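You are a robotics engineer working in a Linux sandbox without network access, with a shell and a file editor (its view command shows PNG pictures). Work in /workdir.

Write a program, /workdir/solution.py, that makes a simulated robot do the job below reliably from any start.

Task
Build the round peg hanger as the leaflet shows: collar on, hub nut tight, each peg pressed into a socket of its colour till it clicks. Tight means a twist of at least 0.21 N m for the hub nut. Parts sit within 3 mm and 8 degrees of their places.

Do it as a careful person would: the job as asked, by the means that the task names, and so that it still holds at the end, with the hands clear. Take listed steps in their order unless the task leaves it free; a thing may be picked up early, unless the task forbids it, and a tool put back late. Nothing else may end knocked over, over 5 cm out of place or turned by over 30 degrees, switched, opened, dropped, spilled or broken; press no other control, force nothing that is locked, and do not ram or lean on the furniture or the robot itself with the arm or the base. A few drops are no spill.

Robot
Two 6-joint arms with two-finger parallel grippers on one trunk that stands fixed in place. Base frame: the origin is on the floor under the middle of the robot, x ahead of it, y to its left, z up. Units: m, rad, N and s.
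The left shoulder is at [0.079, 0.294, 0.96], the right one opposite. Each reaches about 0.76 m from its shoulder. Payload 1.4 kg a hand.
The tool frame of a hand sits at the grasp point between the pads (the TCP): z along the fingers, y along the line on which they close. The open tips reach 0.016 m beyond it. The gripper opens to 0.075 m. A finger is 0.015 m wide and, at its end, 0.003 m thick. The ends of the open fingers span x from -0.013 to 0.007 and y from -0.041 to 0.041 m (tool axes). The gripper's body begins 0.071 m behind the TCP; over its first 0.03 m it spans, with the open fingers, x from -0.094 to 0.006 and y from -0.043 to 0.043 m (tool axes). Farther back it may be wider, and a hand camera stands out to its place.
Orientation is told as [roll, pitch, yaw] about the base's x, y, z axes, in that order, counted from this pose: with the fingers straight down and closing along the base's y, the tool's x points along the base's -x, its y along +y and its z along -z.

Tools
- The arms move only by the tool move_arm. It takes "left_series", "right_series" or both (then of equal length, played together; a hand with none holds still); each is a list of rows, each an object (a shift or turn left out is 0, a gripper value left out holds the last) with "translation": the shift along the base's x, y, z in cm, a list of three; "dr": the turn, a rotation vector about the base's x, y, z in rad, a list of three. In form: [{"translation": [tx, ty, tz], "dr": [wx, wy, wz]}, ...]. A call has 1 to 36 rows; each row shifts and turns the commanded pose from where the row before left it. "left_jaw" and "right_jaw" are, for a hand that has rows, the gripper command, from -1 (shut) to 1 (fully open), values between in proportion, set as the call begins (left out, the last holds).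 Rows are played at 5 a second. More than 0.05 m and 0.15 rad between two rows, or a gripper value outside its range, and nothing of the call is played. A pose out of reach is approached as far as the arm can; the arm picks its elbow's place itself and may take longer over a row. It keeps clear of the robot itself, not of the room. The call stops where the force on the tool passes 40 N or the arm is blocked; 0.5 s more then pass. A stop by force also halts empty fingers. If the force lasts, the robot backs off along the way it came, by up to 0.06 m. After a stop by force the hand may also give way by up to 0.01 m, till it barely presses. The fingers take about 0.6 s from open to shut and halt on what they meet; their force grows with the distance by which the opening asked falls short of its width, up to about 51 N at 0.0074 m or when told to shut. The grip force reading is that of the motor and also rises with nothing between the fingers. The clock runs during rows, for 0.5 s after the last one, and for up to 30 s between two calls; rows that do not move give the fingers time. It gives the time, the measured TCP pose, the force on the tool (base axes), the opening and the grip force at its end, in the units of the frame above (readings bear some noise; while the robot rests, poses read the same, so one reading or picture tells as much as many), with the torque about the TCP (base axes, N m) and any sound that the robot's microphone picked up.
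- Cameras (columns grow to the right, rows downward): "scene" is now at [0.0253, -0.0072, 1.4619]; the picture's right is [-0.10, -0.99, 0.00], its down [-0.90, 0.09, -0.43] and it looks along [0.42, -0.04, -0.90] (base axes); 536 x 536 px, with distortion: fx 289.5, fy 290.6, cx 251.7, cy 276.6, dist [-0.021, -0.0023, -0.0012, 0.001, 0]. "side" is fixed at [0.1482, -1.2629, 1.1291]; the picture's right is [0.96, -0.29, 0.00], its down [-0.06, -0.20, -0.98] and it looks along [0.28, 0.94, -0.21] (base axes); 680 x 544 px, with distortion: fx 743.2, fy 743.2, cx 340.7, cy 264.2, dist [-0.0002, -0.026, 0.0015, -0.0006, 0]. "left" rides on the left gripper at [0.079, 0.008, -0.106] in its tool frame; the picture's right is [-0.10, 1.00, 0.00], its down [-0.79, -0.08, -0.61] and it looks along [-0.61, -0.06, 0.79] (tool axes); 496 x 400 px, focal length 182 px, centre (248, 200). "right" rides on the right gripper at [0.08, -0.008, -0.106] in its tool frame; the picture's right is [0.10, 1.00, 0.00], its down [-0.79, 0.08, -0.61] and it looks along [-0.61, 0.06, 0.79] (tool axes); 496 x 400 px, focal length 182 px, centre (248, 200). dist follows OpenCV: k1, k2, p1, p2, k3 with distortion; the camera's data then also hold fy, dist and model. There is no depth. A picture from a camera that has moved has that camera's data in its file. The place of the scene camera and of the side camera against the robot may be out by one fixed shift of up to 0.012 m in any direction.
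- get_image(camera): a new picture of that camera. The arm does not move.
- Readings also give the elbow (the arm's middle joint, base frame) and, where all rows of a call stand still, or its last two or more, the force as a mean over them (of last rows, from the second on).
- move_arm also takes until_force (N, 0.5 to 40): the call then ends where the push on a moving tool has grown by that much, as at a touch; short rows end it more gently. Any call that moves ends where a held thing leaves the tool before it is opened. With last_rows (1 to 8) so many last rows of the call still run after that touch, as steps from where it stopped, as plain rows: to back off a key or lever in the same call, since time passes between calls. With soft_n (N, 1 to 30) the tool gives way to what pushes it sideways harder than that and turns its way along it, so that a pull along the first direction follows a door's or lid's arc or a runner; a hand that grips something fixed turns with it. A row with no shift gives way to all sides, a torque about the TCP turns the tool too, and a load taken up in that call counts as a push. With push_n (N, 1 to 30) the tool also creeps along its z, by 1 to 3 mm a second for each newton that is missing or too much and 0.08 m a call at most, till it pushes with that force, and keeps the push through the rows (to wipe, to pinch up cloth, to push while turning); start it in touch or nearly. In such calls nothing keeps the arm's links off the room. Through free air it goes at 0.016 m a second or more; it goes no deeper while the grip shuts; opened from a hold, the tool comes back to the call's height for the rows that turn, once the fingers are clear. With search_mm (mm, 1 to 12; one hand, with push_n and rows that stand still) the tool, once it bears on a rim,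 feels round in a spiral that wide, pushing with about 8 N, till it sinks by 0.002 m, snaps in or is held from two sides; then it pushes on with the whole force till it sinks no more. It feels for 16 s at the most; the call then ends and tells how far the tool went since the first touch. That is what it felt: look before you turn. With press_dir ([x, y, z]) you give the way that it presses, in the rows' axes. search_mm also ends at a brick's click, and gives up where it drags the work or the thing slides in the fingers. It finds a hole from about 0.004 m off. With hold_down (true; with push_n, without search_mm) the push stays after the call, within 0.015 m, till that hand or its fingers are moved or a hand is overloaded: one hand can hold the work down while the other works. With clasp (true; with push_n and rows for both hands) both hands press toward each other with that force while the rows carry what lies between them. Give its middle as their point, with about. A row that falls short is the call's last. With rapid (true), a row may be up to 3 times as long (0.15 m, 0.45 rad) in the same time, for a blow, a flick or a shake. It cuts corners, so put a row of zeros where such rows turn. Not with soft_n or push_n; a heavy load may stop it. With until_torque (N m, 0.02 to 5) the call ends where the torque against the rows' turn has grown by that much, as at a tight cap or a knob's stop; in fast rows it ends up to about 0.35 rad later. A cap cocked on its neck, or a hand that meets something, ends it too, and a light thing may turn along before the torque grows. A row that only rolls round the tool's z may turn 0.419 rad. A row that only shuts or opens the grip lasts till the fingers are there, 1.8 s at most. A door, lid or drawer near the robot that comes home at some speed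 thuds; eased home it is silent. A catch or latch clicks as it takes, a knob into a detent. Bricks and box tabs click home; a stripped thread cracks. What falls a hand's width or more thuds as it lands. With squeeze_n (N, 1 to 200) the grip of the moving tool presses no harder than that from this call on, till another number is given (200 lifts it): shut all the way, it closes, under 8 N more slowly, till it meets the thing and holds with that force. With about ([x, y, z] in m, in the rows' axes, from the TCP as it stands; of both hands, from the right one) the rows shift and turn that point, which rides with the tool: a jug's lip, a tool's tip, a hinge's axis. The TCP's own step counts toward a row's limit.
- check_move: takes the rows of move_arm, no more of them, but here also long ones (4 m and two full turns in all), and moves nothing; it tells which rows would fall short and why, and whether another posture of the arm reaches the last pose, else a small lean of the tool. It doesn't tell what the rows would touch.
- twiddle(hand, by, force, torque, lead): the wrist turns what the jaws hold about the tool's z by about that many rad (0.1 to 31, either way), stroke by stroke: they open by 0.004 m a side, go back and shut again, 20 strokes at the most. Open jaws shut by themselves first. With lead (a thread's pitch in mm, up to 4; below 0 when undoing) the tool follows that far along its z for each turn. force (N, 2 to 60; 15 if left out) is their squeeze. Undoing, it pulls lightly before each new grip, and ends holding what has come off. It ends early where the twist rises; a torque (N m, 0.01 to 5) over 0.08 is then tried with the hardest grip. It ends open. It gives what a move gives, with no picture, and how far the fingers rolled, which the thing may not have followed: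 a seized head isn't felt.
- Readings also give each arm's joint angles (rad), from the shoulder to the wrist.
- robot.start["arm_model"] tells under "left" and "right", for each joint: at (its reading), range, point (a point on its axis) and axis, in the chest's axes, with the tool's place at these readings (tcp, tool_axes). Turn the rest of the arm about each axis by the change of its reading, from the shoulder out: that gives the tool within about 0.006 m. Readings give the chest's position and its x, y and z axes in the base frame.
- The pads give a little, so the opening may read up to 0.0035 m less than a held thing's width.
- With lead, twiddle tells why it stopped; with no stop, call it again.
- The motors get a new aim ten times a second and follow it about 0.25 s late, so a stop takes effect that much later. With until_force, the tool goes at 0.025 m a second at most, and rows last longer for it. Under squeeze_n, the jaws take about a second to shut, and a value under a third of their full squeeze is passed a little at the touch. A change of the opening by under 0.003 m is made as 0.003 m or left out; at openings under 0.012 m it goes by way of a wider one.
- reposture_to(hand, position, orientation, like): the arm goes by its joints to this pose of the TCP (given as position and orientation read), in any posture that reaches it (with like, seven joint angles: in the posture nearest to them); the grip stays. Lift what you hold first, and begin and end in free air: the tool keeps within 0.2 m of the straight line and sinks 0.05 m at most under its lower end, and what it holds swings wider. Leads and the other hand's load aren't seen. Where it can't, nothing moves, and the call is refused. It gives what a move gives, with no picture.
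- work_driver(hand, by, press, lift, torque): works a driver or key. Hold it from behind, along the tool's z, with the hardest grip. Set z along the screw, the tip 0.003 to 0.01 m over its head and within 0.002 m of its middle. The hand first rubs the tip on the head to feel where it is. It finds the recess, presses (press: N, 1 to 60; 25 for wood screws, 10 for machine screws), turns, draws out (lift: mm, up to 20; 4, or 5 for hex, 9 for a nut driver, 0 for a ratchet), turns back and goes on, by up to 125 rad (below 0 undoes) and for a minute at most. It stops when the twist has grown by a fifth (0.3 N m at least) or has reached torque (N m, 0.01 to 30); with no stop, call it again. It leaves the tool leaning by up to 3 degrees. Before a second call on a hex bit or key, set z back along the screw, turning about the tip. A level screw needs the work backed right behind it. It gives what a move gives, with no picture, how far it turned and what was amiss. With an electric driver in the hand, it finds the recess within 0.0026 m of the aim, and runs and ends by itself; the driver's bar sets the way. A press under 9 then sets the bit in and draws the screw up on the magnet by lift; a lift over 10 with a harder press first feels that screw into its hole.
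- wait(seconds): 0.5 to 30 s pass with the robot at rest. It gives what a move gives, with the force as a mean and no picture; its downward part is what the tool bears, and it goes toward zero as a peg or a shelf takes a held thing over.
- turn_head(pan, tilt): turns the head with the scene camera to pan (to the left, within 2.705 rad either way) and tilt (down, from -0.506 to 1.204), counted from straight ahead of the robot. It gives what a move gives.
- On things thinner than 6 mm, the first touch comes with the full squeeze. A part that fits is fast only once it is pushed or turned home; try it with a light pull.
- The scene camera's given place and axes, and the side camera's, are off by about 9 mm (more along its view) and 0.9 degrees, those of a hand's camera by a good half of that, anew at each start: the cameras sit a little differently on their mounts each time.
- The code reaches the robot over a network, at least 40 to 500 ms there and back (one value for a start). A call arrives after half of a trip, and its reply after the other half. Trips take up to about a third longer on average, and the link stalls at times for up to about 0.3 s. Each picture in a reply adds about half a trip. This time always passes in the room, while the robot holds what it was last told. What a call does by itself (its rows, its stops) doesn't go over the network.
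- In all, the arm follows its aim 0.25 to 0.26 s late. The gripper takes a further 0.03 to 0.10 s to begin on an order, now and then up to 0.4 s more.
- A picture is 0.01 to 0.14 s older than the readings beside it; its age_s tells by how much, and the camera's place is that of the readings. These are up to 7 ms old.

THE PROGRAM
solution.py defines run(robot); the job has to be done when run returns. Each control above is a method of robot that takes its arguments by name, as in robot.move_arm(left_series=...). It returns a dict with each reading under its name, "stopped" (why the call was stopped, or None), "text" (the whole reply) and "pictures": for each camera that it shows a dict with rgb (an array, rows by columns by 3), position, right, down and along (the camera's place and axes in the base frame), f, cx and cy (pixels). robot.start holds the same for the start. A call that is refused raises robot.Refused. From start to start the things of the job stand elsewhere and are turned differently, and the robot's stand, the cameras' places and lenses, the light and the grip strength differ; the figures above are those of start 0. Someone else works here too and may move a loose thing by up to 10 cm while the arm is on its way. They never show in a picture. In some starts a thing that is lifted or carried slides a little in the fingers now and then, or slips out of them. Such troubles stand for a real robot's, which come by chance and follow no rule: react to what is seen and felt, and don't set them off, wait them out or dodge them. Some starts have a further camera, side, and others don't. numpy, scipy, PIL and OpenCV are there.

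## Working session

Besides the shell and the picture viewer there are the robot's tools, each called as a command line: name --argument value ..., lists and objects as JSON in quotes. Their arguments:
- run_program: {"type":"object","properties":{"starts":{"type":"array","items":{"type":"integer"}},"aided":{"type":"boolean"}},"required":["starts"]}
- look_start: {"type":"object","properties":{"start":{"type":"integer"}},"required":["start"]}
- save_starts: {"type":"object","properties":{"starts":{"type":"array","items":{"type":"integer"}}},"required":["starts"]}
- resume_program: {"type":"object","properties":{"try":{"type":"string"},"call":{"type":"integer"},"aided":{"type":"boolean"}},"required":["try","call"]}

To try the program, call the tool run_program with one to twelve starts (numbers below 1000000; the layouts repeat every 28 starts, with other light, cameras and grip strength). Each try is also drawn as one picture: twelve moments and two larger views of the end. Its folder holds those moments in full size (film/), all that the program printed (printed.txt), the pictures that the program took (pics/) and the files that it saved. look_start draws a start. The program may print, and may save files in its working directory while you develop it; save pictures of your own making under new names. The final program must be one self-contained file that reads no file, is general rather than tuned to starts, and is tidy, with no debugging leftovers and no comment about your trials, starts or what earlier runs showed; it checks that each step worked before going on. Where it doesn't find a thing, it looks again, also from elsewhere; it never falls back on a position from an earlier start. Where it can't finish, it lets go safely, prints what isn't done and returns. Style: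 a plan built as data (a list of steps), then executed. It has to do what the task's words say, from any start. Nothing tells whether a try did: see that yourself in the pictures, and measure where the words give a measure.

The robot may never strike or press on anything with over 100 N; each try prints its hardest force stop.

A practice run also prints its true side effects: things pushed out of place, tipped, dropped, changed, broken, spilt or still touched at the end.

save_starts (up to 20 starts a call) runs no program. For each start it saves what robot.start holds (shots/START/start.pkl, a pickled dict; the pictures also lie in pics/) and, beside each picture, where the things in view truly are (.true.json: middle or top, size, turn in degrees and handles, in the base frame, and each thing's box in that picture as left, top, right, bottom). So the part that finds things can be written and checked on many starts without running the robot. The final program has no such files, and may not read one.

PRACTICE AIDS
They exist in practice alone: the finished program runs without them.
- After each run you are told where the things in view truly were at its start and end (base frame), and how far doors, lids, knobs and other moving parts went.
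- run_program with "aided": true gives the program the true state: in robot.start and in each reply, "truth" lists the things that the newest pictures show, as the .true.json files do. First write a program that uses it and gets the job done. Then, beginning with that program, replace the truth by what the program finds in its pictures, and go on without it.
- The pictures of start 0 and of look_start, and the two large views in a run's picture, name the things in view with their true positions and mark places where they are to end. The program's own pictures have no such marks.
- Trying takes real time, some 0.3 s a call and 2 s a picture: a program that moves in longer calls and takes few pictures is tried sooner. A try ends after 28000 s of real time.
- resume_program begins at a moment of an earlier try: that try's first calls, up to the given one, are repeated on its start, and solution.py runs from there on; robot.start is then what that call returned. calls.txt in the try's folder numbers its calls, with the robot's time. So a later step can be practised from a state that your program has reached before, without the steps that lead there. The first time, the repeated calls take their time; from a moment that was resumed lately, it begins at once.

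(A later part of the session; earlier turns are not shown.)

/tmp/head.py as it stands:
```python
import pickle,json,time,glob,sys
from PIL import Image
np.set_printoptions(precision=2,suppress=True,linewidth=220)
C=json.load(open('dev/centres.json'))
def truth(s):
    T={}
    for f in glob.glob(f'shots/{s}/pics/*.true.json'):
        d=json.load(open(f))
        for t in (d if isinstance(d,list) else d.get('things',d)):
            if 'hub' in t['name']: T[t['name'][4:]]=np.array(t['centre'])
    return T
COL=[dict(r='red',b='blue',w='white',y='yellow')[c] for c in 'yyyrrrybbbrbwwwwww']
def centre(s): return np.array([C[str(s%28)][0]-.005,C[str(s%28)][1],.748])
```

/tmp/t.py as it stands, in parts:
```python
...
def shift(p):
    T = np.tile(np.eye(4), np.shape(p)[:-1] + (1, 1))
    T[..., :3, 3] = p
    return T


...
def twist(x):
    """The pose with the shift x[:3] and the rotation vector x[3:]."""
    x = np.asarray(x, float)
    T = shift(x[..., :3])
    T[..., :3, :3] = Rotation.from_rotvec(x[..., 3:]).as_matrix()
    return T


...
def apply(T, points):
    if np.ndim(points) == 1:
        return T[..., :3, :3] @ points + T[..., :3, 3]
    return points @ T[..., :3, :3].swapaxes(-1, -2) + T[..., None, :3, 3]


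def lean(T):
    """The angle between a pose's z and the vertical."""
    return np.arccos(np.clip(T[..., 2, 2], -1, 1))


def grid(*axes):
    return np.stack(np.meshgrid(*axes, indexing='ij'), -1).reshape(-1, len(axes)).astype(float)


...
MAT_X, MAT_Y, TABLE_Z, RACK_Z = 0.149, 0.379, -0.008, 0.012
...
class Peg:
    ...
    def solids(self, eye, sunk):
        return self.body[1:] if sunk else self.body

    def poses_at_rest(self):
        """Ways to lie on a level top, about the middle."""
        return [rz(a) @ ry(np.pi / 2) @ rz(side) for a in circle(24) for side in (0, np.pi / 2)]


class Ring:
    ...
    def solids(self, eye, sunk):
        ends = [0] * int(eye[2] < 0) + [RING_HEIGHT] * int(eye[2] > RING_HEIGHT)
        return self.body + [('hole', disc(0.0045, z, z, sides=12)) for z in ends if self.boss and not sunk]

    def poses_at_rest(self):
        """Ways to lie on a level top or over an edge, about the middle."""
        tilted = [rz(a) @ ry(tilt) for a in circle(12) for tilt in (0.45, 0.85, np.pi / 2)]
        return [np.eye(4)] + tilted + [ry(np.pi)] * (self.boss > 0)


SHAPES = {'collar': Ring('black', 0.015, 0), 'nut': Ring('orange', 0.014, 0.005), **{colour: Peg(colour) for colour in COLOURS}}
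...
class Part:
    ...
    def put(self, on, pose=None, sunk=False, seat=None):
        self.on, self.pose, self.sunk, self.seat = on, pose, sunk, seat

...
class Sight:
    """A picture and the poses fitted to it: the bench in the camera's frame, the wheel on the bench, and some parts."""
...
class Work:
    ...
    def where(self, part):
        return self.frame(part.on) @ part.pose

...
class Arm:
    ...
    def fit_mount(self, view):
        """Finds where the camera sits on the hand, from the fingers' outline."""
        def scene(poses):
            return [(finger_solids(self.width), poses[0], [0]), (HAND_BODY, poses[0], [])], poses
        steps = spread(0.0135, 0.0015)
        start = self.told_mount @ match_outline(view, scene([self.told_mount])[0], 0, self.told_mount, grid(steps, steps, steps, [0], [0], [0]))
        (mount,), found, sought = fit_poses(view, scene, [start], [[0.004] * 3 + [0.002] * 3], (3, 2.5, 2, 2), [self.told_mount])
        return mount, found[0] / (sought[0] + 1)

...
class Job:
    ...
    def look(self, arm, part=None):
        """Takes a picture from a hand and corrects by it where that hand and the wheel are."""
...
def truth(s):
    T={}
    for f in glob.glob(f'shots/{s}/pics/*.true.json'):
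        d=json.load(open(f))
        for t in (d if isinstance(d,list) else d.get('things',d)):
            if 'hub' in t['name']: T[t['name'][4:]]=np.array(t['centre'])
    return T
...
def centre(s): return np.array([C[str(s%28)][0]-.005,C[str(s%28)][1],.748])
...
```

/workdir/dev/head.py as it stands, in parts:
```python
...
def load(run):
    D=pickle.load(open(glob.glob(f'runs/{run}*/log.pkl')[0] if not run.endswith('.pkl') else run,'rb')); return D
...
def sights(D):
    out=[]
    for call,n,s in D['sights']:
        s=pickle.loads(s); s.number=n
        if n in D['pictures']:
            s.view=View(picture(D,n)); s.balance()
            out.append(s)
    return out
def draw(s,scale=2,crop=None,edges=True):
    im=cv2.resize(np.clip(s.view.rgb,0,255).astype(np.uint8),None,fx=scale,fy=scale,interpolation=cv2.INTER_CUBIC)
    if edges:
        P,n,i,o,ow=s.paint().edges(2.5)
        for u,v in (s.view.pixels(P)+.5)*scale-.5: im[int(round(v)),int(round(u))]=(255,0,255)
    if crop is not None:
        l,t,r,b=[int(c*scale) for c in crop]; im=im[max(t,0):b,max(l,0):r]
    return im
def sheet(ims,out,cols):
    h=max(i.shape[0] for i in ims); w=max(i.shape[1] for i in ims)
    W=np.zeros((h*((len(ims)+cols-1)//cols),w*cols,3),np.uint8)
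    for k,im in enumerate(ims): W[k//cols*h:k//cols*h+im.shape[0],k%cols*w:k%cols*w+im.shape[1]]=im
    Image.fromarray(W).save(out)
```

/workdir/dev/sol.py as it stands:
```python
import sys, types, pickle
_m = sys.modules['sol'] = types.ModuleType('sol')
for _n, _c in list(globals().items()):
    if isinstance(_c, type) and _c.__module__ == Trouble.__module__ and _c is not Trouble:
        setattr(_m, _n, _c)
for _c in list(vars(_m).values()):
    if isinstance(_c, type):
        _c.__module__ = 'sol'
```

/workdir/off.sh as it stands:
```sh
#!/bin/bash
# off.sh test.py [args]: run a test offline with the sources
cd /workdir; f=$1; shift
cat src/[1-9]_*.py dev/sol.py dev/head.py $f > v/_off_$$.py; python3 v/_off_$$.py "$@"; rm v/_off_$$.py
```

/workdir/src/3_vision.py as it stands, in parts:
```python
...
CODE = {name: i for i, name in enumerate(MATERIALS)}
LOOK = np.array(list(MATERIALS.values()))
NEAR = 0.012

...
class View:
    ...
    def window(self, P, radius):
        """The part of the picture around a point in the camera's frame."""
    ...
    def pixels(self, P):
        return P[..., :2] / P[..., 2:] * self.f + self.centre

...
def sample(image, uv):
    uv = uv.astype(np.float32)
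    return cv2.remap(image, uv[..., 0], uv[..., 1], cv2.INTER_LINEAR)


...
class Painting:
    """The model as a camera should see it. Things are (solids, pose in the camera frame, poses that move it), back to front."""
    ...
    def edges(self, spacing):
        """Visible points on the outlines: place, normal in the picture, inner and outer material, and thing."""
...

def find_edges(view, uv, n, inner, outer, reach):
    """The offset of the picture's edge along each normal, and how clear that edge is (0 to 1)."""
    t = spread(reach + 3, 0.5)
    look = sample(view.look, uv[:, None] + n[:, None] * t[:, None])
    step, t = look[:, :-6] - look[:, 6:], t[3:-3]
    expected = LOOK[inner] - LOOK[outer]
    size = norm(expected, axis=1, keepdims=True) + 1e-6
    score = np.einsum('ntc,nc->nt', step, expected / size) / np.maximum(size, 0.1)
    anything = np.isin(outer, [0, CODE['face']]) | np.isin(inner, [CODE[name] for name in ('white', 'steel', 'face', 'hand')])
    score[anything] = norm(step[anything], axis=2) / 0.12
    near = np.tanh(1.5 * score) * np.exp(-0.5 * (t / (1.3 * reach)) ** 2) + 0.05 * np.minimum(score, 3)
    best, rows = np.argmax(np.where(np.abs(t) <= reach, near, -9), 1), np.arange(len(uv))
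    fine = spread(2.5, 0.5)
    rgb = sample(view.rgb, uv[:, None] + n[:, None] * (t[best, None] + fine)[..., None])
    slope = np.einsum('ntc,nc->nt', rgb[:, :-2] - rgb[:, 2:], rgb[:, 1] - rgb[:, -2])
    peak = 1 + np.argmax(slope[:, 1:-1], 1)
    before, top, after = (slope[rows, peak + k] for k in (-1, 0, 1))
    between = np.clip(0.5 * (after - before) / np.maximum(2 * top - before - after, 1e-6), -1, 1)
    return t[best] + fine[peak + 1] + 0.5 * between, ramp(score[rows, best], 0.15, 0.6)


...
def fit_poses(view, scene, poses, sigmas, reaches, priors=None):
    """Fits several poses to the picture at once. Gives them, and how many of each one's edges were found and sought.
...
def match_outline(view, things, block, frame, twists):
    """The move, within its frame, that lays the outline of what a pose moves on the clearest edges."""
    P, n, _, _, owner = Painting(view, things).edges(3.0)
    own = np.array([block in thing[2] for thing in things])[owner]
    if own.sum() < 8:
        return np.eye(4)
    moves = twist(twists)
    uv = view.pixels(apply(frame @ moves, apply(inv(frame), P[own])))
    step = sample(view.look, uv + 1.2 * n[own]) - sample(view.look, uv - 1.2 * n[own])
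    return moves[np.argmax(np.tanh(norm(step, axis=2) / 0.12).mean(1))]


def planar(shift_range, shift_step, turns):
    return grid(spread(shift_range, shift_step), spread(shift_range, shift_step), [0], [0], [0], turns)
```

View /workdir/v/a.png

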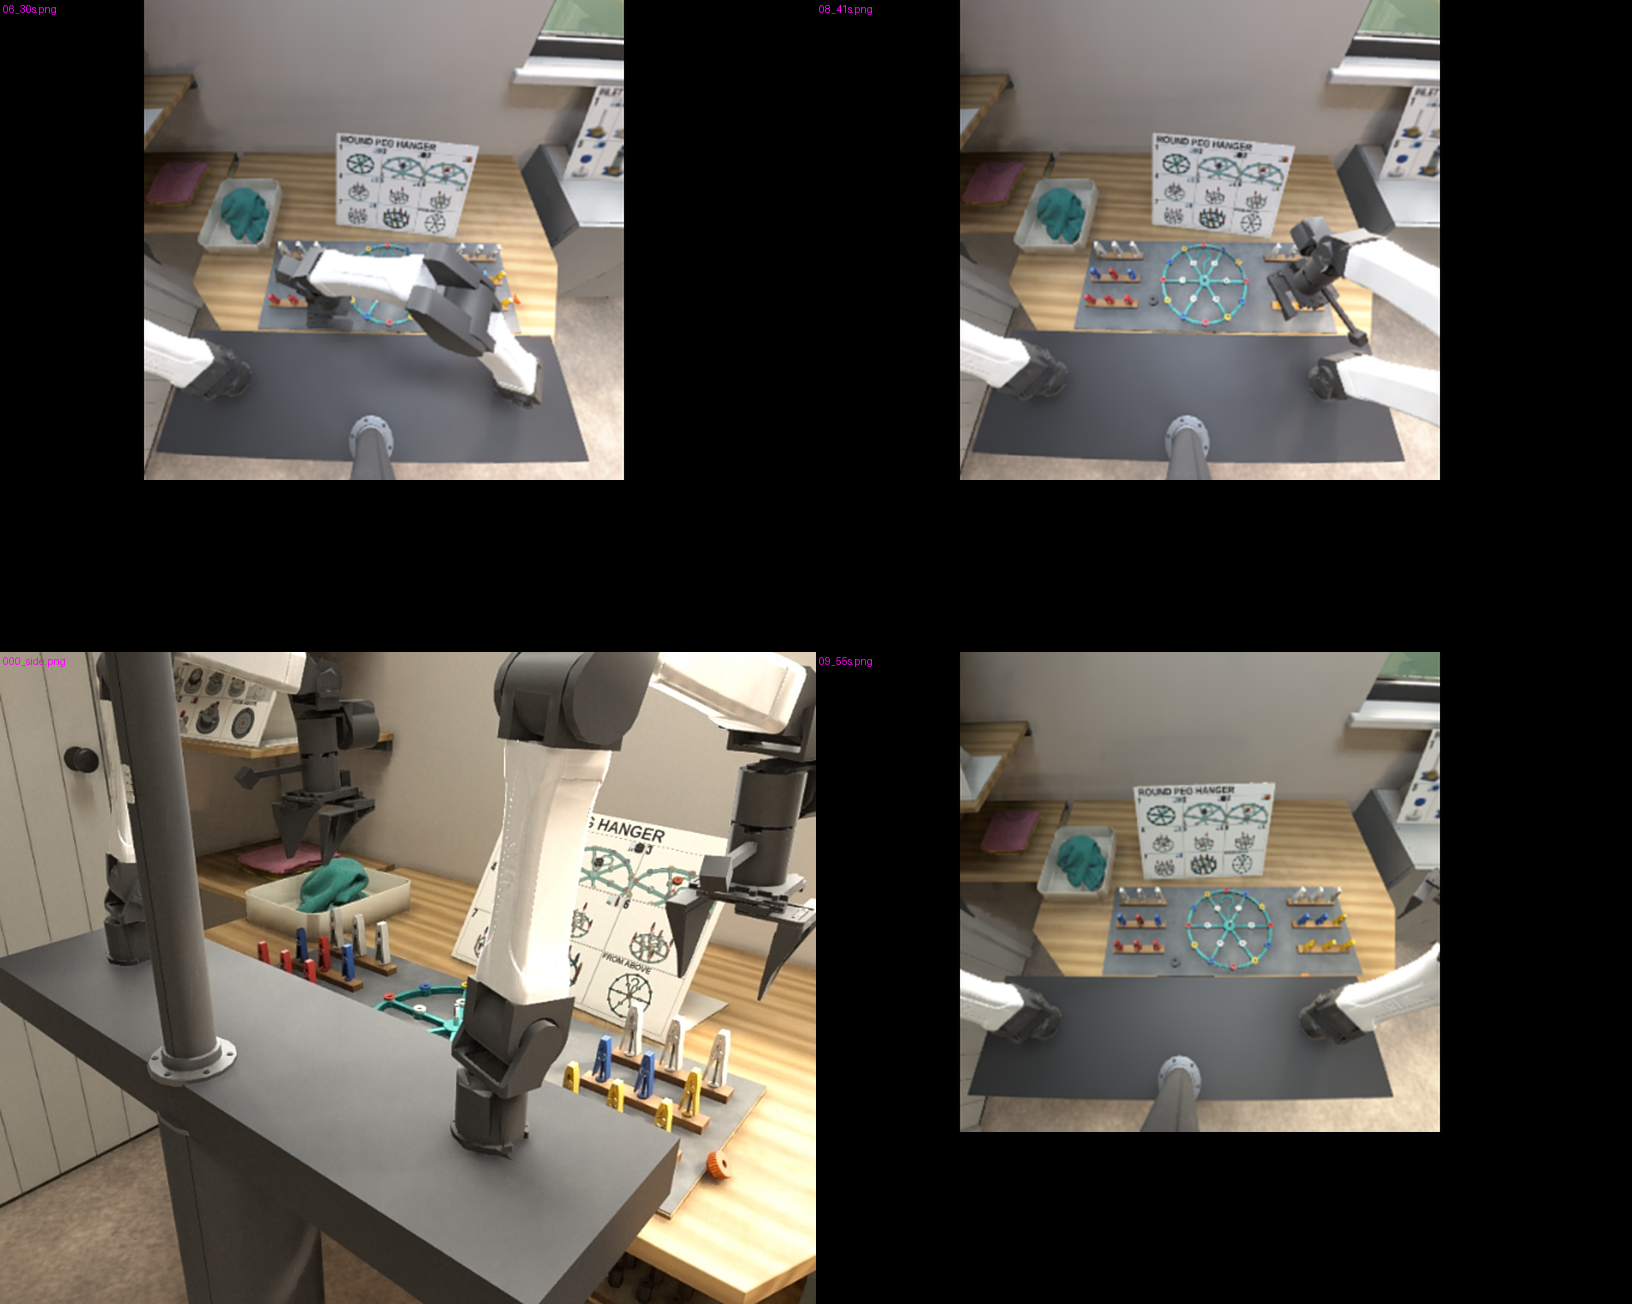

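```bash
cd /workdir && sed -i 's/        s=pickle.loads(s); s.number=n/        s=pickle.loads(s); s.number=n\n        for p in s.work.parts: p.shape=SHAPES[p.kind]/' dev/head.py && ./off.sh v/t.py
```

```text
3 collar 0.4s [ 0.22 -0.14 -0.01] t  5 a   1 | [ 0.86 -0.11 -0.52] t  4 a   3 sup 0.74 sc 15.4 [('0.99', 57)]
3 collar 0.5s [-0.44 -2.    0.59] t  9 a  18 | [-0.55 -0.86  0.45] t  7 a  20 sup 0.73 sc 29.8 [('0.98', 31)]
3 nut 0.4s [-9.75 -3.4   6.21] t 78 a 122 | [-10.39  -3.8    5.44] t 79 a 122 sup 0.45 sc 17.6 [('0.98', 121)]
3 nut 0.6s [-1.77 -1.06  0.35] t 48 a -84 | [-1.47 -1.37  0.65] t 47 a -86 sup 0.86 sc 26.4 [('0.97', 18)]
14 collar 0.4s [-4.57  2.04  7.85] t 41 a -37 | [-4.77  1.77  8.21] t 41 a -38 sup 0.54 sc 12.5 [('0.98', 46)]
14 collar 0.4s [-2.29 -7.21  8.29] t 45 a -40 | [-1.76 -7.46  8.92] t 45 a -41 sup 0.49 sc 11.1 [('0.98', 35)]
14 nut 0.6s [-11.41  12.31   7.44] t 32 a -56 | [-12.67  11.61   6.97] t 32 a -58 sup 0.37 sc 10.1 [('0.98', 122)]
21 collar 0.4s [-0.34 -0.56  1.19] t  5 a -58 | [-0.18 -0.07 -0.02] t  4 a -61 sup 0.86 sc 11.2 [('0.97', 19)]
21 collar 0.5s [-0.18 -0.86  1.15] t  4 a -24 | [-0.25  0.14 -0.96] t  3 a -31 sup 0.90 sc 20.3 [('0.94', 43)]
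20 collar 0.6s [1.5  1.1  0.17] t  1 a-126 | [ 2.11  0.98 -1.16] t  1 a-123 sup 0.94 sc 14.0 []
20 collar 0.5s [1.09 2.31 0.41] t  2 a  -2 | [ 2.35  1.86 -0.92] t  1 a  13 sup 0.81 sc 19.9 []
20 nut 0.5s [-21.86   1.3    1.69] t 43 a -30 | [-20.83  -0.33   1.86] t 44 a -30 sup 0.27 sc 15.2 [('0.99', 34)]
20 nut 0.6s [-25.57  -1.84   0.17] t 26 a  31 | [-26.41  -2.93  -0.6 ] t 26 a  30 sup 0.24 sc 21.4 [('0.98', 123)]
7 collar 0.4s [0.49 2.83 0.77] t  3 a -72 | [ 1.08  2.27 -0.25] t  2 a -83 sup 0.92 sc 16.5 [('0.87', 49)]
7 collar 0.5s [-1.08  5.8   3.45] t 14 a -78 | [-1.27  4.84  3.79] t 14 a -78 sup 0.44 sc 24.4 [('0.91', 19)]
7 nut 0.5s [-3.41  5.53 -0.05] t 65 a-114 | [-2.55  5.23  0.77] t 65 a-113 sup 0.39 sc 10.6 [('0.96', 33)]
7 nut 0.5s [-2.76  4.06 -0.08] t 65 a-108 | [-2.41  3.85  0.4 ] t 65 a-108 sup 0.39 sc 20.5 [('0.97', 89)]
9 collar 0.3s [-0.77  1.62  1.05] t  4 a-116 | [-0.74  0.84  0.5 ] t  4 a-114 sup 0.87 sc 15.9 [('0.95', 68)]
9 collar 0.5s [-0.82  0.38  0.74] t  3 a -77 | [ 0.65  0.48 -0.96] t  2 a -68 sup 0.89 sc 20.8 [('0.97', 49)]
9 nut 0.5s [3.59 2.97 0.75] t 96 a 178 | [3.63 2.89 0.38] t 95 a 178 sup 0.82 sc 16.4 [('0.93', 127)]
9 nut 0.5s [4.48 3.86 0.92] t 97 a 180 | [4.41 3.95 0.53] t 96 a 180 sup 0.72 sc 24.8 [('0.92', 119)]
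5 collar 0.4s [-0.32 -0.64  1.33] t  5 a -75 | [-0.07 -0.12  0.18] t  5 a -75 sup 0.90 sc 10.2 [('0.91', 45)]
5 collar 0.4s [ 0.2  -0.24  2.15] t  9 a-123 | [ 0.33 -0.27  1.32] t  6 a-129 sup 0.75 sc 12.9 []
5 nut 0.5s [-29.55   7.94   2.04] t 15 a -46 | [-29.88   7.79   2.26] t 14 a -48 sup 0.44 sc 8.4 []
5 nut 0.5s [-1.4   0.24  0.85] t  6 a  -9 | [-1.02  0.33  0.82] t  4 a  -5 sup 0.91 sc 10.9 []
5 nut 0.5s [-0.6  -0.16  0.2 ] t  1 a  -2 | [ 0.09 -0.61 -0.88] t  1 a -13 sup 0.90 sc 29.6 [('0.99', 168)]
0 collar 0.4s [ 0.19 -0.1   0.29] t  1 a  84 | [ 0.49 -0.56 -0.44] t  1 a 118 sup 0.90 sc 18.7 [('0.82', 72)]
0 collar 0.4s [-0.41 -0.15  0.25] t  1 a-180 | [ 1.41 -0.34 -1.17] t  0 a 154 sup 0.95 sc 36.8 [('0.88', 22)]
0 nut 0.5s [-0.48  0.91  0.24] t  2 a-121 | [ 0.14  0.29 -0.22] t  2 a-118 sup 0.90 sc 11.7 [('0.81', 20)]
0 nut 0.6s [-1.66 -0.54  0.18] t  3 a-114 | [-1.49 -0.61  0.18] t  2 a-121 sup 0.80 sc 28.4 [('0.89', 40)]
```

View /workdir/v/a.png

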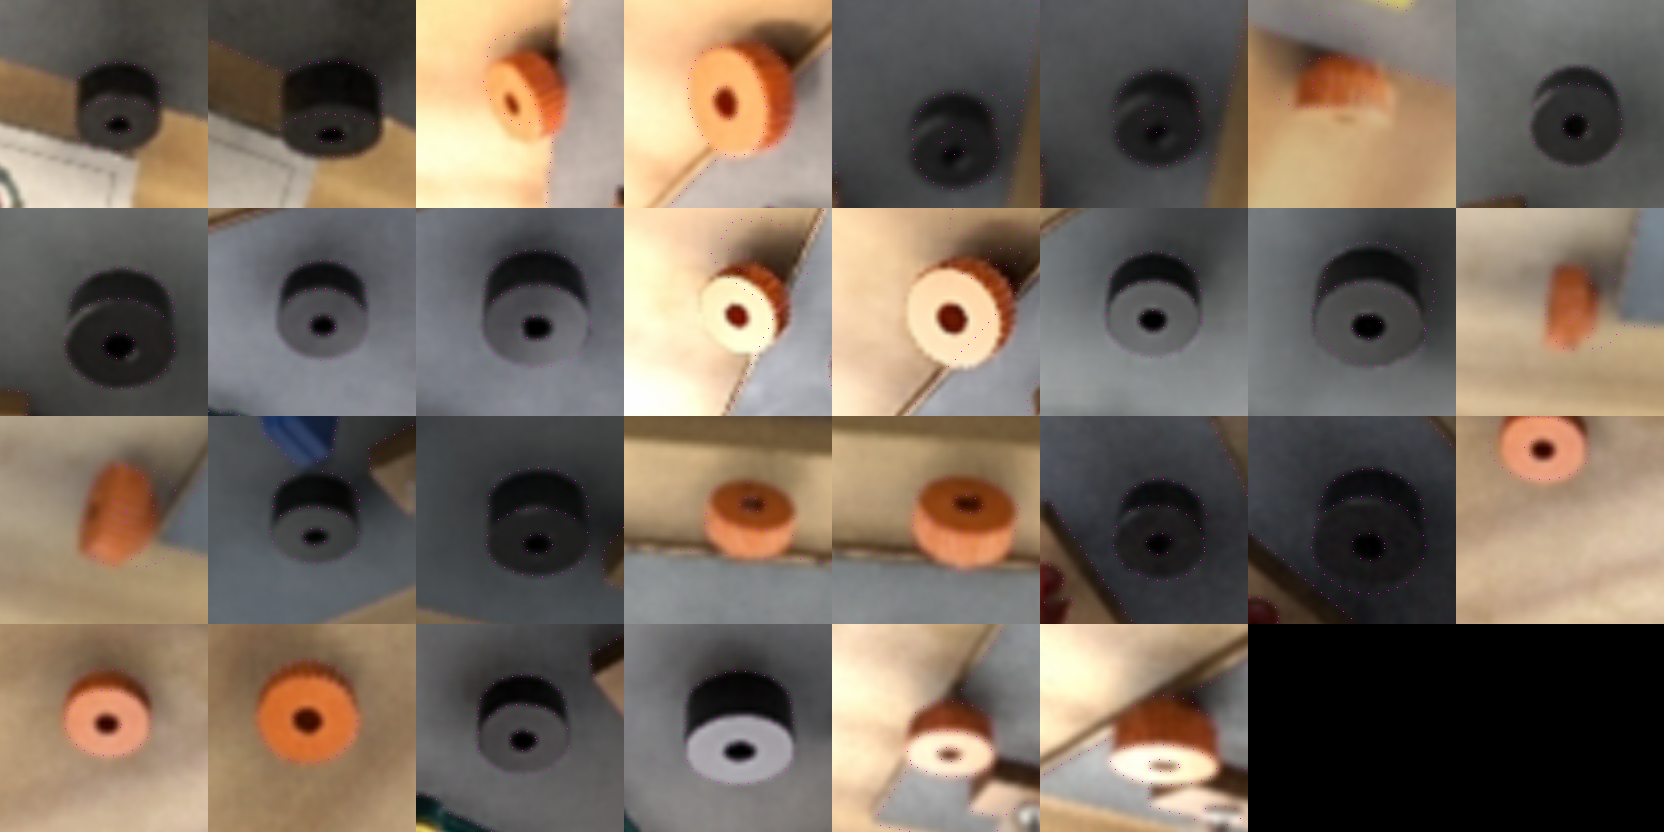

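```bash
cd /workdir && python3 - <<'E'
def sub(f,a,b,n=1):
    s=open(f).read(); assert s.count(a)>=1,(f,a); open(f,'w').write(s.replace(a,b,n))
sub('src/3_vision.py','''def find_edges(view, uv, n, inner, outer, reach):''','''def edge_strength(step, inner, outer):
    """How well steps in look (one row an edge) agree with the materials on the two sides."""
    expected = LOOK[inner] - LOOK[outer]
    size = norm(expected, axis=1, keepdims=True) + 1e-6
    score = np.einsum('ntc,nc->nt', step, expected / size) / np.maximum(size, 0.1)
    anything = (inner != CODE['hole']) & (np.isin(outer, [0, CODE['face']]) | np.isin(inner, VARIABLE))
    score[anything] = norm(step[anything], axis=2) / 0.12
    return score


def find_edges(view, uv, n, inner, outer, reach):''')
sub('src/3_vision.py','''    step, t = look[:, :-6] - look[:, 6:], t[3:-3]
    expected = LOOK[inner] - LOOK[outer]
    size = norm(expected, axis=1, keepdims=True) + 1e-6
    score = np.einsum('ntc,nc->nt', step, expected / size) / np.maximum(size, 0.1)
    anything = np.isin(outer, [0, CODE['face']]) | np.isin(inner, [CODE[name] for name in ('white', 'steel', 'face', 'hand')])
    score[anything] = norm(step[anything], axis=2) / 0.12
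''','''    score, t = edge_strength(look[:, :-6] - look[:, 6:], inner, outer), t[3:-3]
''')
sub('src/3_vision.py','''NEAR = 0.012''','''VARIABLE = [CODE[name] for name in ('white', 'steel', 'face', 'hand')]
NEAR = 0.012''')
sub('src/3_vision.py','''    """The move, within its frame, that lays the outline of what a pose moves on the clearest edges."""
    P, n, _, _, owner = Painting(view, things).edges(3.0)
    own = np.array([block in thing[2] for thing in things])[owner]
    if own.sum() < 8:
        return np.eye(4)
    moves = twist(twists)
    uv = view.pixels(apply(frame @ moves, apply(inv(frame), P[own])))
    step = sample(view.look, uv + 1.2 * n[own]) - sample(view.look, uv - 1.2 * n[own])
    return moves[np.argmax(np.tanh(norm(step, axis=2) / 0.12).mean(1))]
''','''    """The move, within a frame, that lays the outline of what a pose moves on the clearest edges, and how clear they are."""
    P, n, inner, outer, owner = Painting(view, things).edges(2.0)
    own = np.array([block in thing[2] for thing in things])[owner]
    if own.sum() < 8:
        return np.eye(4), 0
    moves = twist(twists)
    uv = view.pixels(apply(frame @ moves, apply(inv(frame), P[own])))
    step = sample(view.look, uv - 1.2 * n[own]) - sample(view.look, uv + 1.2 * n[own])
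    clear = np.tanh(edge_strength(step.swapaxes(0, 1), inner[own], outer[own])).mean(0)
    return moves[np.argmax(clear)], clear.max()
''')
sub('src/5_arm.py',"grid(steps, steps, steps, [0], [0], [0]))","grid(steps, steps, steps, [0], [0], [0]))[0]")
E
cat > v/id.py <<'E'
def rest(shape, R, xy):
    """A part turned by R with its middle above xy, let down on the mat or the table."""
    corners = np.vstack([points for _, points in shape.solids(np.zeros(3), False)]) - shape.middle
    P = apply(R, corners) + [*xy, 0]
    floor = np.where((np.abs(P[:, 0]) < MAT_X) & (np.abs(P[:, 1]) < MAT_Y), 0, TABLE_Z)
    return shift([*xy, (floor - P[:, 2]).max()]) @ R @ shift(-shape.middle)
def identify(sight, kind, spot, reach=0.018, top=8):
    shape = SHAPES[kind]; bench=sight.poses[0]
    view = sight.view.window(apply(bench, spot), shape.surround + reach+.01)
    def scene(poses):
        T=bench@poses[0]
        return [(shape.solids(inv(T)[:3,3],False),T,[0])],[T]
    C=[]
    for R in shape.poses_at_rest():
        T=rest(shape,R,spot[:2]); move,c=match_outline(view,scene([T])[0],0,bench,planar(reach,.0012,[0]))
        C.append((c,move@T))
    C.sort(key=lambda c:-c[0]); out=[]
    for c,T in C[:top]:
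        (T2,),f,s=fit_poses(view,scene,[T],[[.003]*3+[.25,.25,1e-6]],(3,2,2))
        c2=match_outline(view,scene([T2])[0],0,bench,np.zeros((1,6)))[1]
        out.append((c2*f[0]/(s[0]+3),T2,c,c2,f[0]/(s[0]+3)))
    out.sort(key=lambda o:-o[0])
    return out,None
E
cat > v/t2.py <<'E'
ims=[]
for r,L in [('015',3)]+[('016_start%d'%s,s%28) for s in (70,49,48,63,37,33,28)]:
    S=sights(load(r))[3:-1]; tr=truth(L)
    for k,s in enumerate(S):
        kind='collar' if k<2 else 'nut'
        if L==5 and k==2: continue
        c=tr[kind]-centre(L); spot=np.r_[c[:2]+[.004,-.003],.005]
        t=time.time(); out,patch=identify(s,kind,spot); t=time.time()-t
        sc,T=out[0][:2]; sh=SHAPES[kind]
        part=s.work.parts[0 if kind=='collar' else 1]; part.put('bench',T); s2=Sight(s.work,s.view,s.poses[0],[part],s.arm)
        d=lambda T:'%s t%3.0f a%4.0f'%(((apply(T,sh.middle)-c)*1000).round(),np.degrees(lean(T)),np.degrees(np.arctan2(T[1,2],T[0,2])))
        print(L,kind,'%.1fs'%t,d(T),'sc %.2f %.2f %.2f'%out[0][2:],[('%.2f'%(o[0]/sc),round(np.degrees(np.arccos(np.clip(o[1][:3,2]@T[:3,2],-1,1))))) for o in out[1:] if o[1][:3,2]@T[:3,2]<.96][:1])
        uv=s.view.pixels(apply(s.poses[0],spot)); ims.append(draw(s2,4,(uv[0]-26,uv[1]-26,uv[0]+26,uv[1]+26))); part.put(None)
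sheet(ims,'v/a.png',8)
E
cat v/id.py v/t2.py > v/t.py; ./off.sh v/t.py
```

```text
3 collar 0.2s [ 1.  0. -0.] t  2 a 142 sc 0.82 0.82 0.86 [('0.58', 53)]
3 collar 0.2s [ 2.  1. -2.] t  1 a -31 sc 0.80 0.84 0.93 [('0.36', 52)]
3 nut 0.2s [-1. -1.  0.] t 47 a -88 sc 0.73 0.72 0.88 [('0.67', 42)]
3 nut 0.2s [-1. -1. -0.] t 47 a -88 sc 0.74 0.75 0.91 [('0.49', 54)]
14 collar 0.2s [-1.  9. -1.] t  7 a 146 sc 0.59 0.56 0.67 [('0.84', 35)]
14 collar 0.2s [ 0.  1. -1.] t  6 a 163 sc 0.59 0.58 0.81 [('0.65', 32)]
14 nut 0.2s [-1.  3. -0.] t 50 a -70 sc 0.55 0.58 0.56 [('0.90', 32)]
21 collar 0.2s [ 0.  0. -1.] t  1 a-144 sc 0.71 0.72 0.88 [('0.72', 25)]
21 collar 0.3s [-0.  1. -2.] t  2 a -77 sc 0.73 0.76 0.88 [('0.52', 28)]
20 collar 0.2s [ 2.  1. -1.] t  1 a -37 sc 0.74 0.76 0.90 [('0.52', 28)]
20 collar 0.2s [ 3.  2. -1.] t  0 a-175 sc 0.68 0.70 0.80 [('0.35', 48)]
20 nut 0.2s [ 0.  2. -1.] t 27 a -87 sc 0.72 0.73 0.83 [('0.62', 53)]
20 nut 0.3s [ 1.  3. -2.] t 28 a -88 sc 0.65 0.78 0.94 [('0.58', 41)]
7 collar 0.2s [ 2.  2. -1.] t  0 a 117 sc 0.71 0.73 0.94 [('0.49', 42)]
7 collar 0.2s [ 3.  2. -2.] t  0 a  30 sc 0.68 0.69 0.90 [('0.31', 47)]
7 nut 0.2s [-1. -0. -0.] t 92 a -91 sc 0.76 0.77 0.86 [('0.61', 177)]
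7 nut 0.2s [-1. -0. -0.] t 92 a -92 sc 0.70 0.71 0.69 [('0.63', 178)]
9 collar 0.2s [ 0. -0. -0.] t  1 a -91 sc 0.73 0.74 0.89 [('0.38', 42)]
9 collar 0.2s [ 1.  1. -2.] t  0 a-164 sc 0.71 0.76 0.91 [('0.36', 97)]
9 nut 0.2s [ 4.  3. -1.] t 93 a 178 sc 0.76 0.77 0.86 [('0.64', 130)]
9 nut 0.2s [ 6.  4. -2.] t 94 a 179 sc 0.76 0.79 0.86 [('0.63', 133)]
5 collar 0.2s [ 0.  0. -1.] t  2 a-135 sc 0.68 0.69 0.90 [('0.50', 26)]
5 collar 0.2s [ 1.  0. -0.] t  4 a-135 sc 0.63 0.65 0.81 [('0.45', 27)]
5 nut 0.2s [ 0. -1. -1.] t  1 a-119 sc 0.75 0.76 0.93 [('0.67', 18)]
5 nut 0.2s [ 0. -1. -1.] t  1 a-151 sc 0.81 0.82 0.94 [('0.72', 177)]
0 collar 0.2s [ 1. -1. -1.] t  1 a 146 sc 0.74 0.77 0.90 [('0.40', 49)]
0 collar 0.2s [ 1. -0. -1.] t  0 a  97 sc 0.78 0.81 0.95 [('0.24', 42)]
0 nut 0.2s [ 0.  0. -0.] t  2 a-137 sc 0.74 0.77 0.90 [('0.60', 49)]
0 nut 0.2s [-2. -1.  0.] t  2 a-128 sc 0.75 0.77 0.75 [('0.68', 42)]
```

```bash
cd /workdir && cat dev/e8.py dev/e9b.py; sed -n 25,73p dev/e5.py; grep -n "def ring" -A32 dev/ex.py; tail -32 runs/013_start18/printed.txt | cut -c1-170
```

```text
import time
def run(robot):
    w,arms=setup(robot); t0=time.time()
    try:
        arms['right'].travel([tool([0.27,-0.47,0.97])])
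        a=arms['left']; held,_=ring(w,a,'collar',np.radians(22),HUB_Z)
        a.play([a.aim]*3,opening=0.045); a.travel([shifted([0,0,0.10])@a.tool(),tool([0.25,0.42,0.97])]); w.extra.append((COLLAR,np.array([0,0,HUB_Z])))
        a=arms['right']; held,yaw=ring(w,a,'nut',np.radians(15),HUB_Z+0.016)
        S=1.35; z=0.035; tip=held[1][:3,3]
        at=lambda y: pose(rz(yaw+y),(w.W@w.wheel)[:3,3]+[0,0,z])@inv(held[1])
        def tz():
            J=jac('right',a.q+a.bend); t=STIFFNESS*(a.aim-a.q); return t[4]*J[5,4]+t[5]*J[5,5]
        def turn(y0,y1,F,step,wait,**k):
            ys=np.linspace(y0,y1,int(abs(y1-y0)/step)+2)[1:]; path=[a.motors(at(y)) for y in ys]
            return a.play([a.aim]*wait+[q+a.give(np.array([0,0,-F]),tip,q) for q in a.led(path)],**k)
        def angle():
            R=(a.tool()@held[1])[:3,:3]; return np.arctan2(R[1,0],R[0,0])-yaw
        y=0
        for n in range(20):
            ok=turn(y,-S,5,0.135,3 if n else 0,opening=0,until_torque=0.15)
            print('stroke',n,(apply(a.tool(),tip)-w.W[:3,3])*1000,'angle %.2f tz %.2f'%(angle(),tz()),a.reply['right_ft_torque'][2],a.width,a.reply['t'],round(time.time()-t0))
            y=angle()
            a.play([a.q]*2,opening=0.042)
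            turn(y,S if ok else 0.5,0,0.135,0); y=S
            z=look(w,a,tag='back',nut=z)[2,3]
            if not ok and z<0.0295: break
            a.settle(at(S),tip,0.0015,0.0015,2)
        a.settle(at(0.5),tip,0.001,0.001,3); a.play([a.aim]*4,opening=0); y=0.5
        for F,count in ((3,8),(15,30)):
          for i in range(count):
            y-=0.03; q=a.motors(at(y)); a.play([q+a.give(np.array([0,0,-F]),tip,q)])
            print('F',F,'cmd %.2f angle %.3f tz %.2f'%(y,angle(),tz()),a.reply['right_ft_torque'][2],a.reply['right_wrist_force'])
            if i%8==7: look(w,a,held,tag='tight')
            if 'heard' in a.reply: break
        a.play([a.q]*2); a.play([a.q]*2,opening=0.042); a.travel([shifted([0,0,0.10])@a.tool()])
    finally:
        pickle.dump(LOG,open('log.pkl','wb'))
def run(robot):
    w=World(); w.extra=[(COLLAR,np.array([0,0,HUB_Z]))]; w.wheel=np.eye(4); w.W=shifted([0.39,-0.1,0.748]); w.pegs={i:(COL[i],RACK_HOLES[i]) for i in range(18)}
    r0=robot.start
    a=Arm(robot,'right'); pic=robot.get_image(camera='right')['pictures']['right']; v=View(pic)
    a.nominal=inv(v.told)@read_pose(r0,'right'); a.mount=MOUNT; z=0.0278; yaw=np.arctan2(0.2,0.33)
    look(w,a,coarse=True,nut=z)
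    G=grip_at([0,0,0.011],0,np.radians(15),np.array([-0.001,0,0.007])); held=['nut',inv(G)]; tip=held[1][:3,3]
    at=lambda y: pose(rz(yaw+y),(w.W@w.wheel)[:3,3]+[0,0,z])@G
    def tz():
        J=jac('right',a.q+a.bend); t=STIFFNESS*(a.aim-a.q); return t[4]*J[5,4]+t[5]*J[5,5]
    def angle():
        R=(a.tool()@held[1])[:3,:3]; return np.arctan2(R[1,0],R[0,0])-yaw
    def truth():
        r=robot.get_image(camera='right'); t={x['name']:x for x in r['truth']}; return t['hub nut']['yaw'],r.get('heard','')
    T=fk('right',a.q); r=robot.reposture_to(hand='right',position=list(T[:3,3]),orientation=list(Rot.from_matrix(T[:3,:3]@DOWN).as_euler('xyz')))
    a.aim=a.q.copy(); a.take(r); print('repost',(a.q-a.aim)*1000,r['t']-r0['t'])
    a.travel([at(0.3)],opening=0.042); look(w,a,nut=z); a.settle(at(0.3),tip,0.001,0.001,3); a.play([a.aim]*4,opening=0); y=0.3
    def step(d,F,bend=0):
        nonlocal y
        y+=d; q=a.motors(at(y)); J=jac('right',q+a.bend)
        a.play([q+a.give(np.array([0,0,-F]),tip,q)+J[3:].T@(rz(yaw)@[bend,0,0])/STIFFNESS])
        print('F%d b%.1f hand %.1f tz %.2f'%(F,bend,np.degrees(angle()),tz()),a.reply['right_ft_torque'],a.reply['right_wrist_force'],*truth())
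    for F,bend,up,down in ((10,0,5,9),(22,0,10,10),(10,0.6,10,10),(10,0,18,0)):
        for i in range(up): step(-0.05,F,bend)
        for i in range(down): step(0.05,F,bend)
    a.play([a.q]*2); a.play([a.q]*2,opening=0.042); look(w,a,nut=z)
    print('end')
    if held:
        G,s,_,n=fit_pose(v,lambda G:scene(T2,G),H@held[1],[0.003]*3+[0.06]*3,(6,4,2.5,2,2),spacing=2.0)
        G=inv(H)@G; print('   held',round(s,2),n,untwist(inv(held[1])@G)*1000)
    LOG.append((tag,arm.hand,pic,T2,H,held,G,arm.width,dict(w.pegs)))
    return G
PAD=np.array([-0.003,0,0])
def run(robot):
    w=World(); tr=robot.start['truth']
    P=np.array([t['centre'] for t in tr if t['name']=='hanger peg']); cx=P[:,0].min()+0.075; cy=(P[:,1].min()+P[:,1].max())/2
    w.W=shifted([cx,cy,0.748]); print(cx,cy); w.pegs={i:(COL[i],RACK_HOLES[i]) for i in range(18)}
    arms={h:Arm(robot,h) for h in SIDE}
    for h,a in arms.items():
        v=View(robot.start['pictures'][h]); a.nominal=inv(v.told)@read_pose(robot.start,h)
        a.mount,s=fit_mount(v,a.width,a.nominal); print('mount',h,s)
    arms['left'].travel([tool([0.25,0.36,0.95])])
    a=arms['right']
    try:
      for n,(i,k,height,off) in enumerate(((9,10,0.045,0),(12,11,0.05,0.0015),(10,7,0.038,0.003))):
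        colour,hole=w.pegs[i]; tilt=np.radians(20)
        G=tool([0,0,0],0,tilt); G[:3,3]=apply(w.W,hole)+[0,0,height]-G[:3,:3]@PAD
        up=shifted([0,0,0.05])
        a.travel([shifted([0,0,0.09])@G,up@G],opening=0.036); look(w,a,coarse=True,tag='hover')
        a.travel([G],step=0.02); a.settle(G,PAD,0.001); look(w,a,tag='at')
        a.settle(G,PAD,0.001)
        a.play([a.aim]*3,opening=0); print('width',a.width,a.reply['right_grip_force'])
        del w.pegs[i]; held=[colour,inv(a.tool())@w.W@shifted(hole)]
        g=look(w,a,held,tag='gripped'); held[1]=inv(a.tool())@w.W@shifted(hole)
        T=a.tool()
        for z in (0.008,0.02):
            a.travel([shifted([0,0,z])@T],step=0.01); print('lift',z,(a.tool()[:3,3]-T[:3,3])*1000,a.wrench()[:3])
        S=w.W@shifted(SOCKETS[k][1]+[0,off,0])
        place=lambda z: shifted([0,0,z])@S@inv(held[1])
        a.travel([shifted([0,0,0.10])@T,place(0.10),place(0.025)])
        held[1]=look(w,a,held,coarse=True,tag='over')
        tip=apply(held[1],[0,0,-STEM])
        a.travel([place(0.015)],step=0.01); a.settle(place(0.015),tip)
        held[1]=look(w,a,held,tag='close'); tip=apply(held[1],[0,0,-STEM]); a.settle(place(0.015),tip)
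        for z in (0.010,0.006,0.002,-0.002):
            a.play(a.led([a.motors(place(z))]) if z>0.008 else [a.aim+a.motors(place(z))-a.motors(place(z+0.004))])
            print('down',z,(apply(a.tool(),tip)-S[:3,3])*1000,a.wrench(tip)[:3])
        look(w,a,held,tag='down')
        for F in (5,10,15,20,25):
            a.play([a.q+a.give(np.array([0,0,-F]),tip)]); print('press',F,(apply(a.tool(),tip)-S[:3,3])*1000,a.reply['right_wrist_force'])
        look(w,a,held,tag='pressed')
        a.play([a.q+a.give(np.array([0,0,-10]),tip),a.q]); a.play([a.aim]*3,opening=0.036)
        w.pegs[i]=(colour,SOCKETS[k][1])
        a.travel([shifted([0,0,0.06])@a.tool()]); look(w,a,tag='after')
    finally:
        pickle.dump(LOG,open('log.pkl','wb'))
43:def ring(w,a,name,tilt,seat):
44-    p=w.true['hub '+name]-[0,0,0.008]; base=np.array([0.06,0.3*SIDE[a.hand]])
45-    G=grip_at(p+[0,0,0.011],0,tilt,TIP); w.extra.append((PF[name],p-w.W[:3,3]))
46-    a.travel([shifted([0,0,0.12])@G,shifted([0,0,0.04])@G],opening=0.04); look(w,a,coarse=True,tag='hover')
47-    a.travel([shifted([0,0,0.003])@G],step=0.02); look(w,a,tag='at'); a.settle(G,TIP,0.001,0.0012)
48-    a.play([a.aim]*3,opening=0); print('width',a.width); w.extra.pop()
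49-    held=[name,inv(a.tool())@shifted(p)]; T=a.tool()
50-    d=w.W[:2,3]-base; yaw=np.arctan2(d[1],d[0])
51-    place=lambda z,y=0: pose(rz(yaw+y),(w.W@w.wheel)[:3,3]+[0,0,z])@inv(held[1])
52-    a.travel([shifted([0,0,0.10])@T,place(0.10),place(STUD_Z+0.012)])
53-    held[1]=look(w,a,held,coarse=True,tag='over'); tip=held[1][:3,3]
54-    a.travel([place(STUD_Z+0.004)],step=0.01); a.settle(place(STUD_Z+0.004),tip)
55-    held[1]=look(w,a,held,tag='close'); tip=held[1][:3,3]; a.settle(place(STUD_Z+0.004),tip)
56-    last=STUD_Z+0.004
57-    for z in np.arange(STUD_Z-0.004,seat-0.012,-0.010):
58-        a.play(a.led([a.motors(place(z))]) if last>STUD_Z else [a.aim+a.motors(place(z))-a.motors(place(last))]); last=z
59-        print('down %.4f'%z,(apply(a.tool(),tip)-w.W[:3,3])*1000,a.wrench(tip)[:3])
60-        if a.wrench(tip)[2]<-6: break
61-    look(w,a,held,tag='down')
62-    return held,yaw
F10 b0.6 hand 6.5 tz -0.65 [-0.25, -0.04, 0.54] [4.1, -0.3, 7.9] 53.0 
F10 b0.6 hand 3.7 tz -0.68 [-0.18, 0.01, 0.67] [2.1, -1.2, 11.3] 50.0 
F10 b0.6 hand 3.6 tz -0.17 [-0.33, -0.25, 0.04] [-1.9, -1.3, 9.8] 50.0 
F10 b0.6 hand 3.9 tz 0.32 [-0.39, -0.1, -0.26] [0.2, 1.7, 8.4] 50.0 
F10 b0.6 hand 5.2 tz 0.57 [-0.48, 0.02, -0.58] [0.8, 0.8, 10.2] 52.0 
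F10 b0.6 hand 8.5 tz 0.51 [-0.43, 0.04, -0.51] [-0.6, 0.7, 9.4] 55.0 
F10 b0.6 hand 11.5 tz 0.47 [-0.41, 0.03, -0.42] [-1.1, -0.9, 8.5] 58.0 
F10 b0.6 hand 14.6 tz 0.42 [-0.39, 0.05, -0.42] [-0.9, -0.8, 8.5] 61.0 
F10 b0.6 hand 17.8 tz 0.37 [-0.4, 0.0, -0.36] [-4.2, -1.6, 9.3] 64.0 
F10 b0.6 hand 20.9 tz 0.33 [-0.07, -0.47, -0.29] [-6.0, -2.8, 9.9] 67.0 
F10 b0.6 hand 24.2 tz 0.24 [-0.18, -0.54, -0.24] [-5.9, -2.1, 9.2] 71.0 
F10 b0.6 hand 26.9 tz 0.27 [-0.31, 0.18, -0.14] [-1.9, -1.8, 8.4] 73.0 
F10 b0.0 hand 26.5 tz -0.19 [0.09, 0.02, 0.08] [-2.4, -2.0, 10.3] 73.0 
F10 b0.0 hand 24.3 tz -0.27 [0.09, -0.27, 0.23] [-2.2, -2.8, 9.5] 71.0 
F10 b0.0 hand 22.1 tz -0.39 [0.05, -0.17, 0.22] [-1.1, -1.4, 9.3] 69.0 
F10 b0.0 hand 19.0 tz -0.32 [0.09, -0.08, 0.34] [1.0, -1.7, 9.0] 66.0 
F10 b0.0 hand 16.5 tz -0.41 [0.0, -0.15, 0.34] [1.4, -0.3, 8.4] 63.0 
F10 b0.0 hand 14.3 tz -0.52 [-0.11, 0.12, 0.4] [3.9, 1.5, 9.6] 61.0 
F10 b0.0 hand 11.3 tz -0.49 [0.09, 0.01, 0.52] [2.9, 0.2, 8.9] 58.0 
F10 b0.0 hand 8.8 tz -0.56 [0.01, 0.02, 0.57] [1.0, -1.5, 9.4] 55.0 
F10 b0.0 hand 6.3 tz -0.61 [0.11, 0.09, 0.62] [3.9, -1.0, 8.9] 53.0 
F10 b0.0 hand 3.7 tz -0.67 [0.07, 0.06, 0.65] [3.5, -0.8, 9.5] 51.0 
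F10 b0.0 hand 1.1 tz -0.74 [0.06, 0.05, 0.71] [3.5, 0.8, 8.9] 48.0 
F10 b0.0 hand -1.4 tz -0.80 [0.06, -0.07, 0.73] [-0.6, -2.8, 8.4] 46.0 
F10 b0.0 hand -3.8 tz -0.87 [-0.1, 0.04, 0.78] [-0.4, -2.7, 7.7] 44.0 
F10 b0.0 hand -7.2 tz -0.76 [-0.06, -0.01, 0.71] [-0.3, -1.4, 7.6] 42.0 
F10 b0.0 hand -9.3 tz -0.89 [-0.02, 0.08, 0.81] [1.8, -1.0, 8.8] 40.0 
F10 b0.0 hand -11.7 tz -0.95 [0.04, 0.02, 0.92] [2.8, -0.7, 9.0] 38.0 
F10 b0.0 hand -14.4 tz -1.00 [-0.03, 0.0, 0.93] [-1.4, -3.1, 8.4] 35.0 
F10 b0.0 hand -17.5 tz -0.96 [-0.06, 0.0, 0.86] [-2.4, -3.8, 9.3] 33.0 
 look  [80. 80. 51.] moved [-1.3  1.4  0.2] wheel [ -1.6  -0.7 -24.8] nut 27.8
end
```

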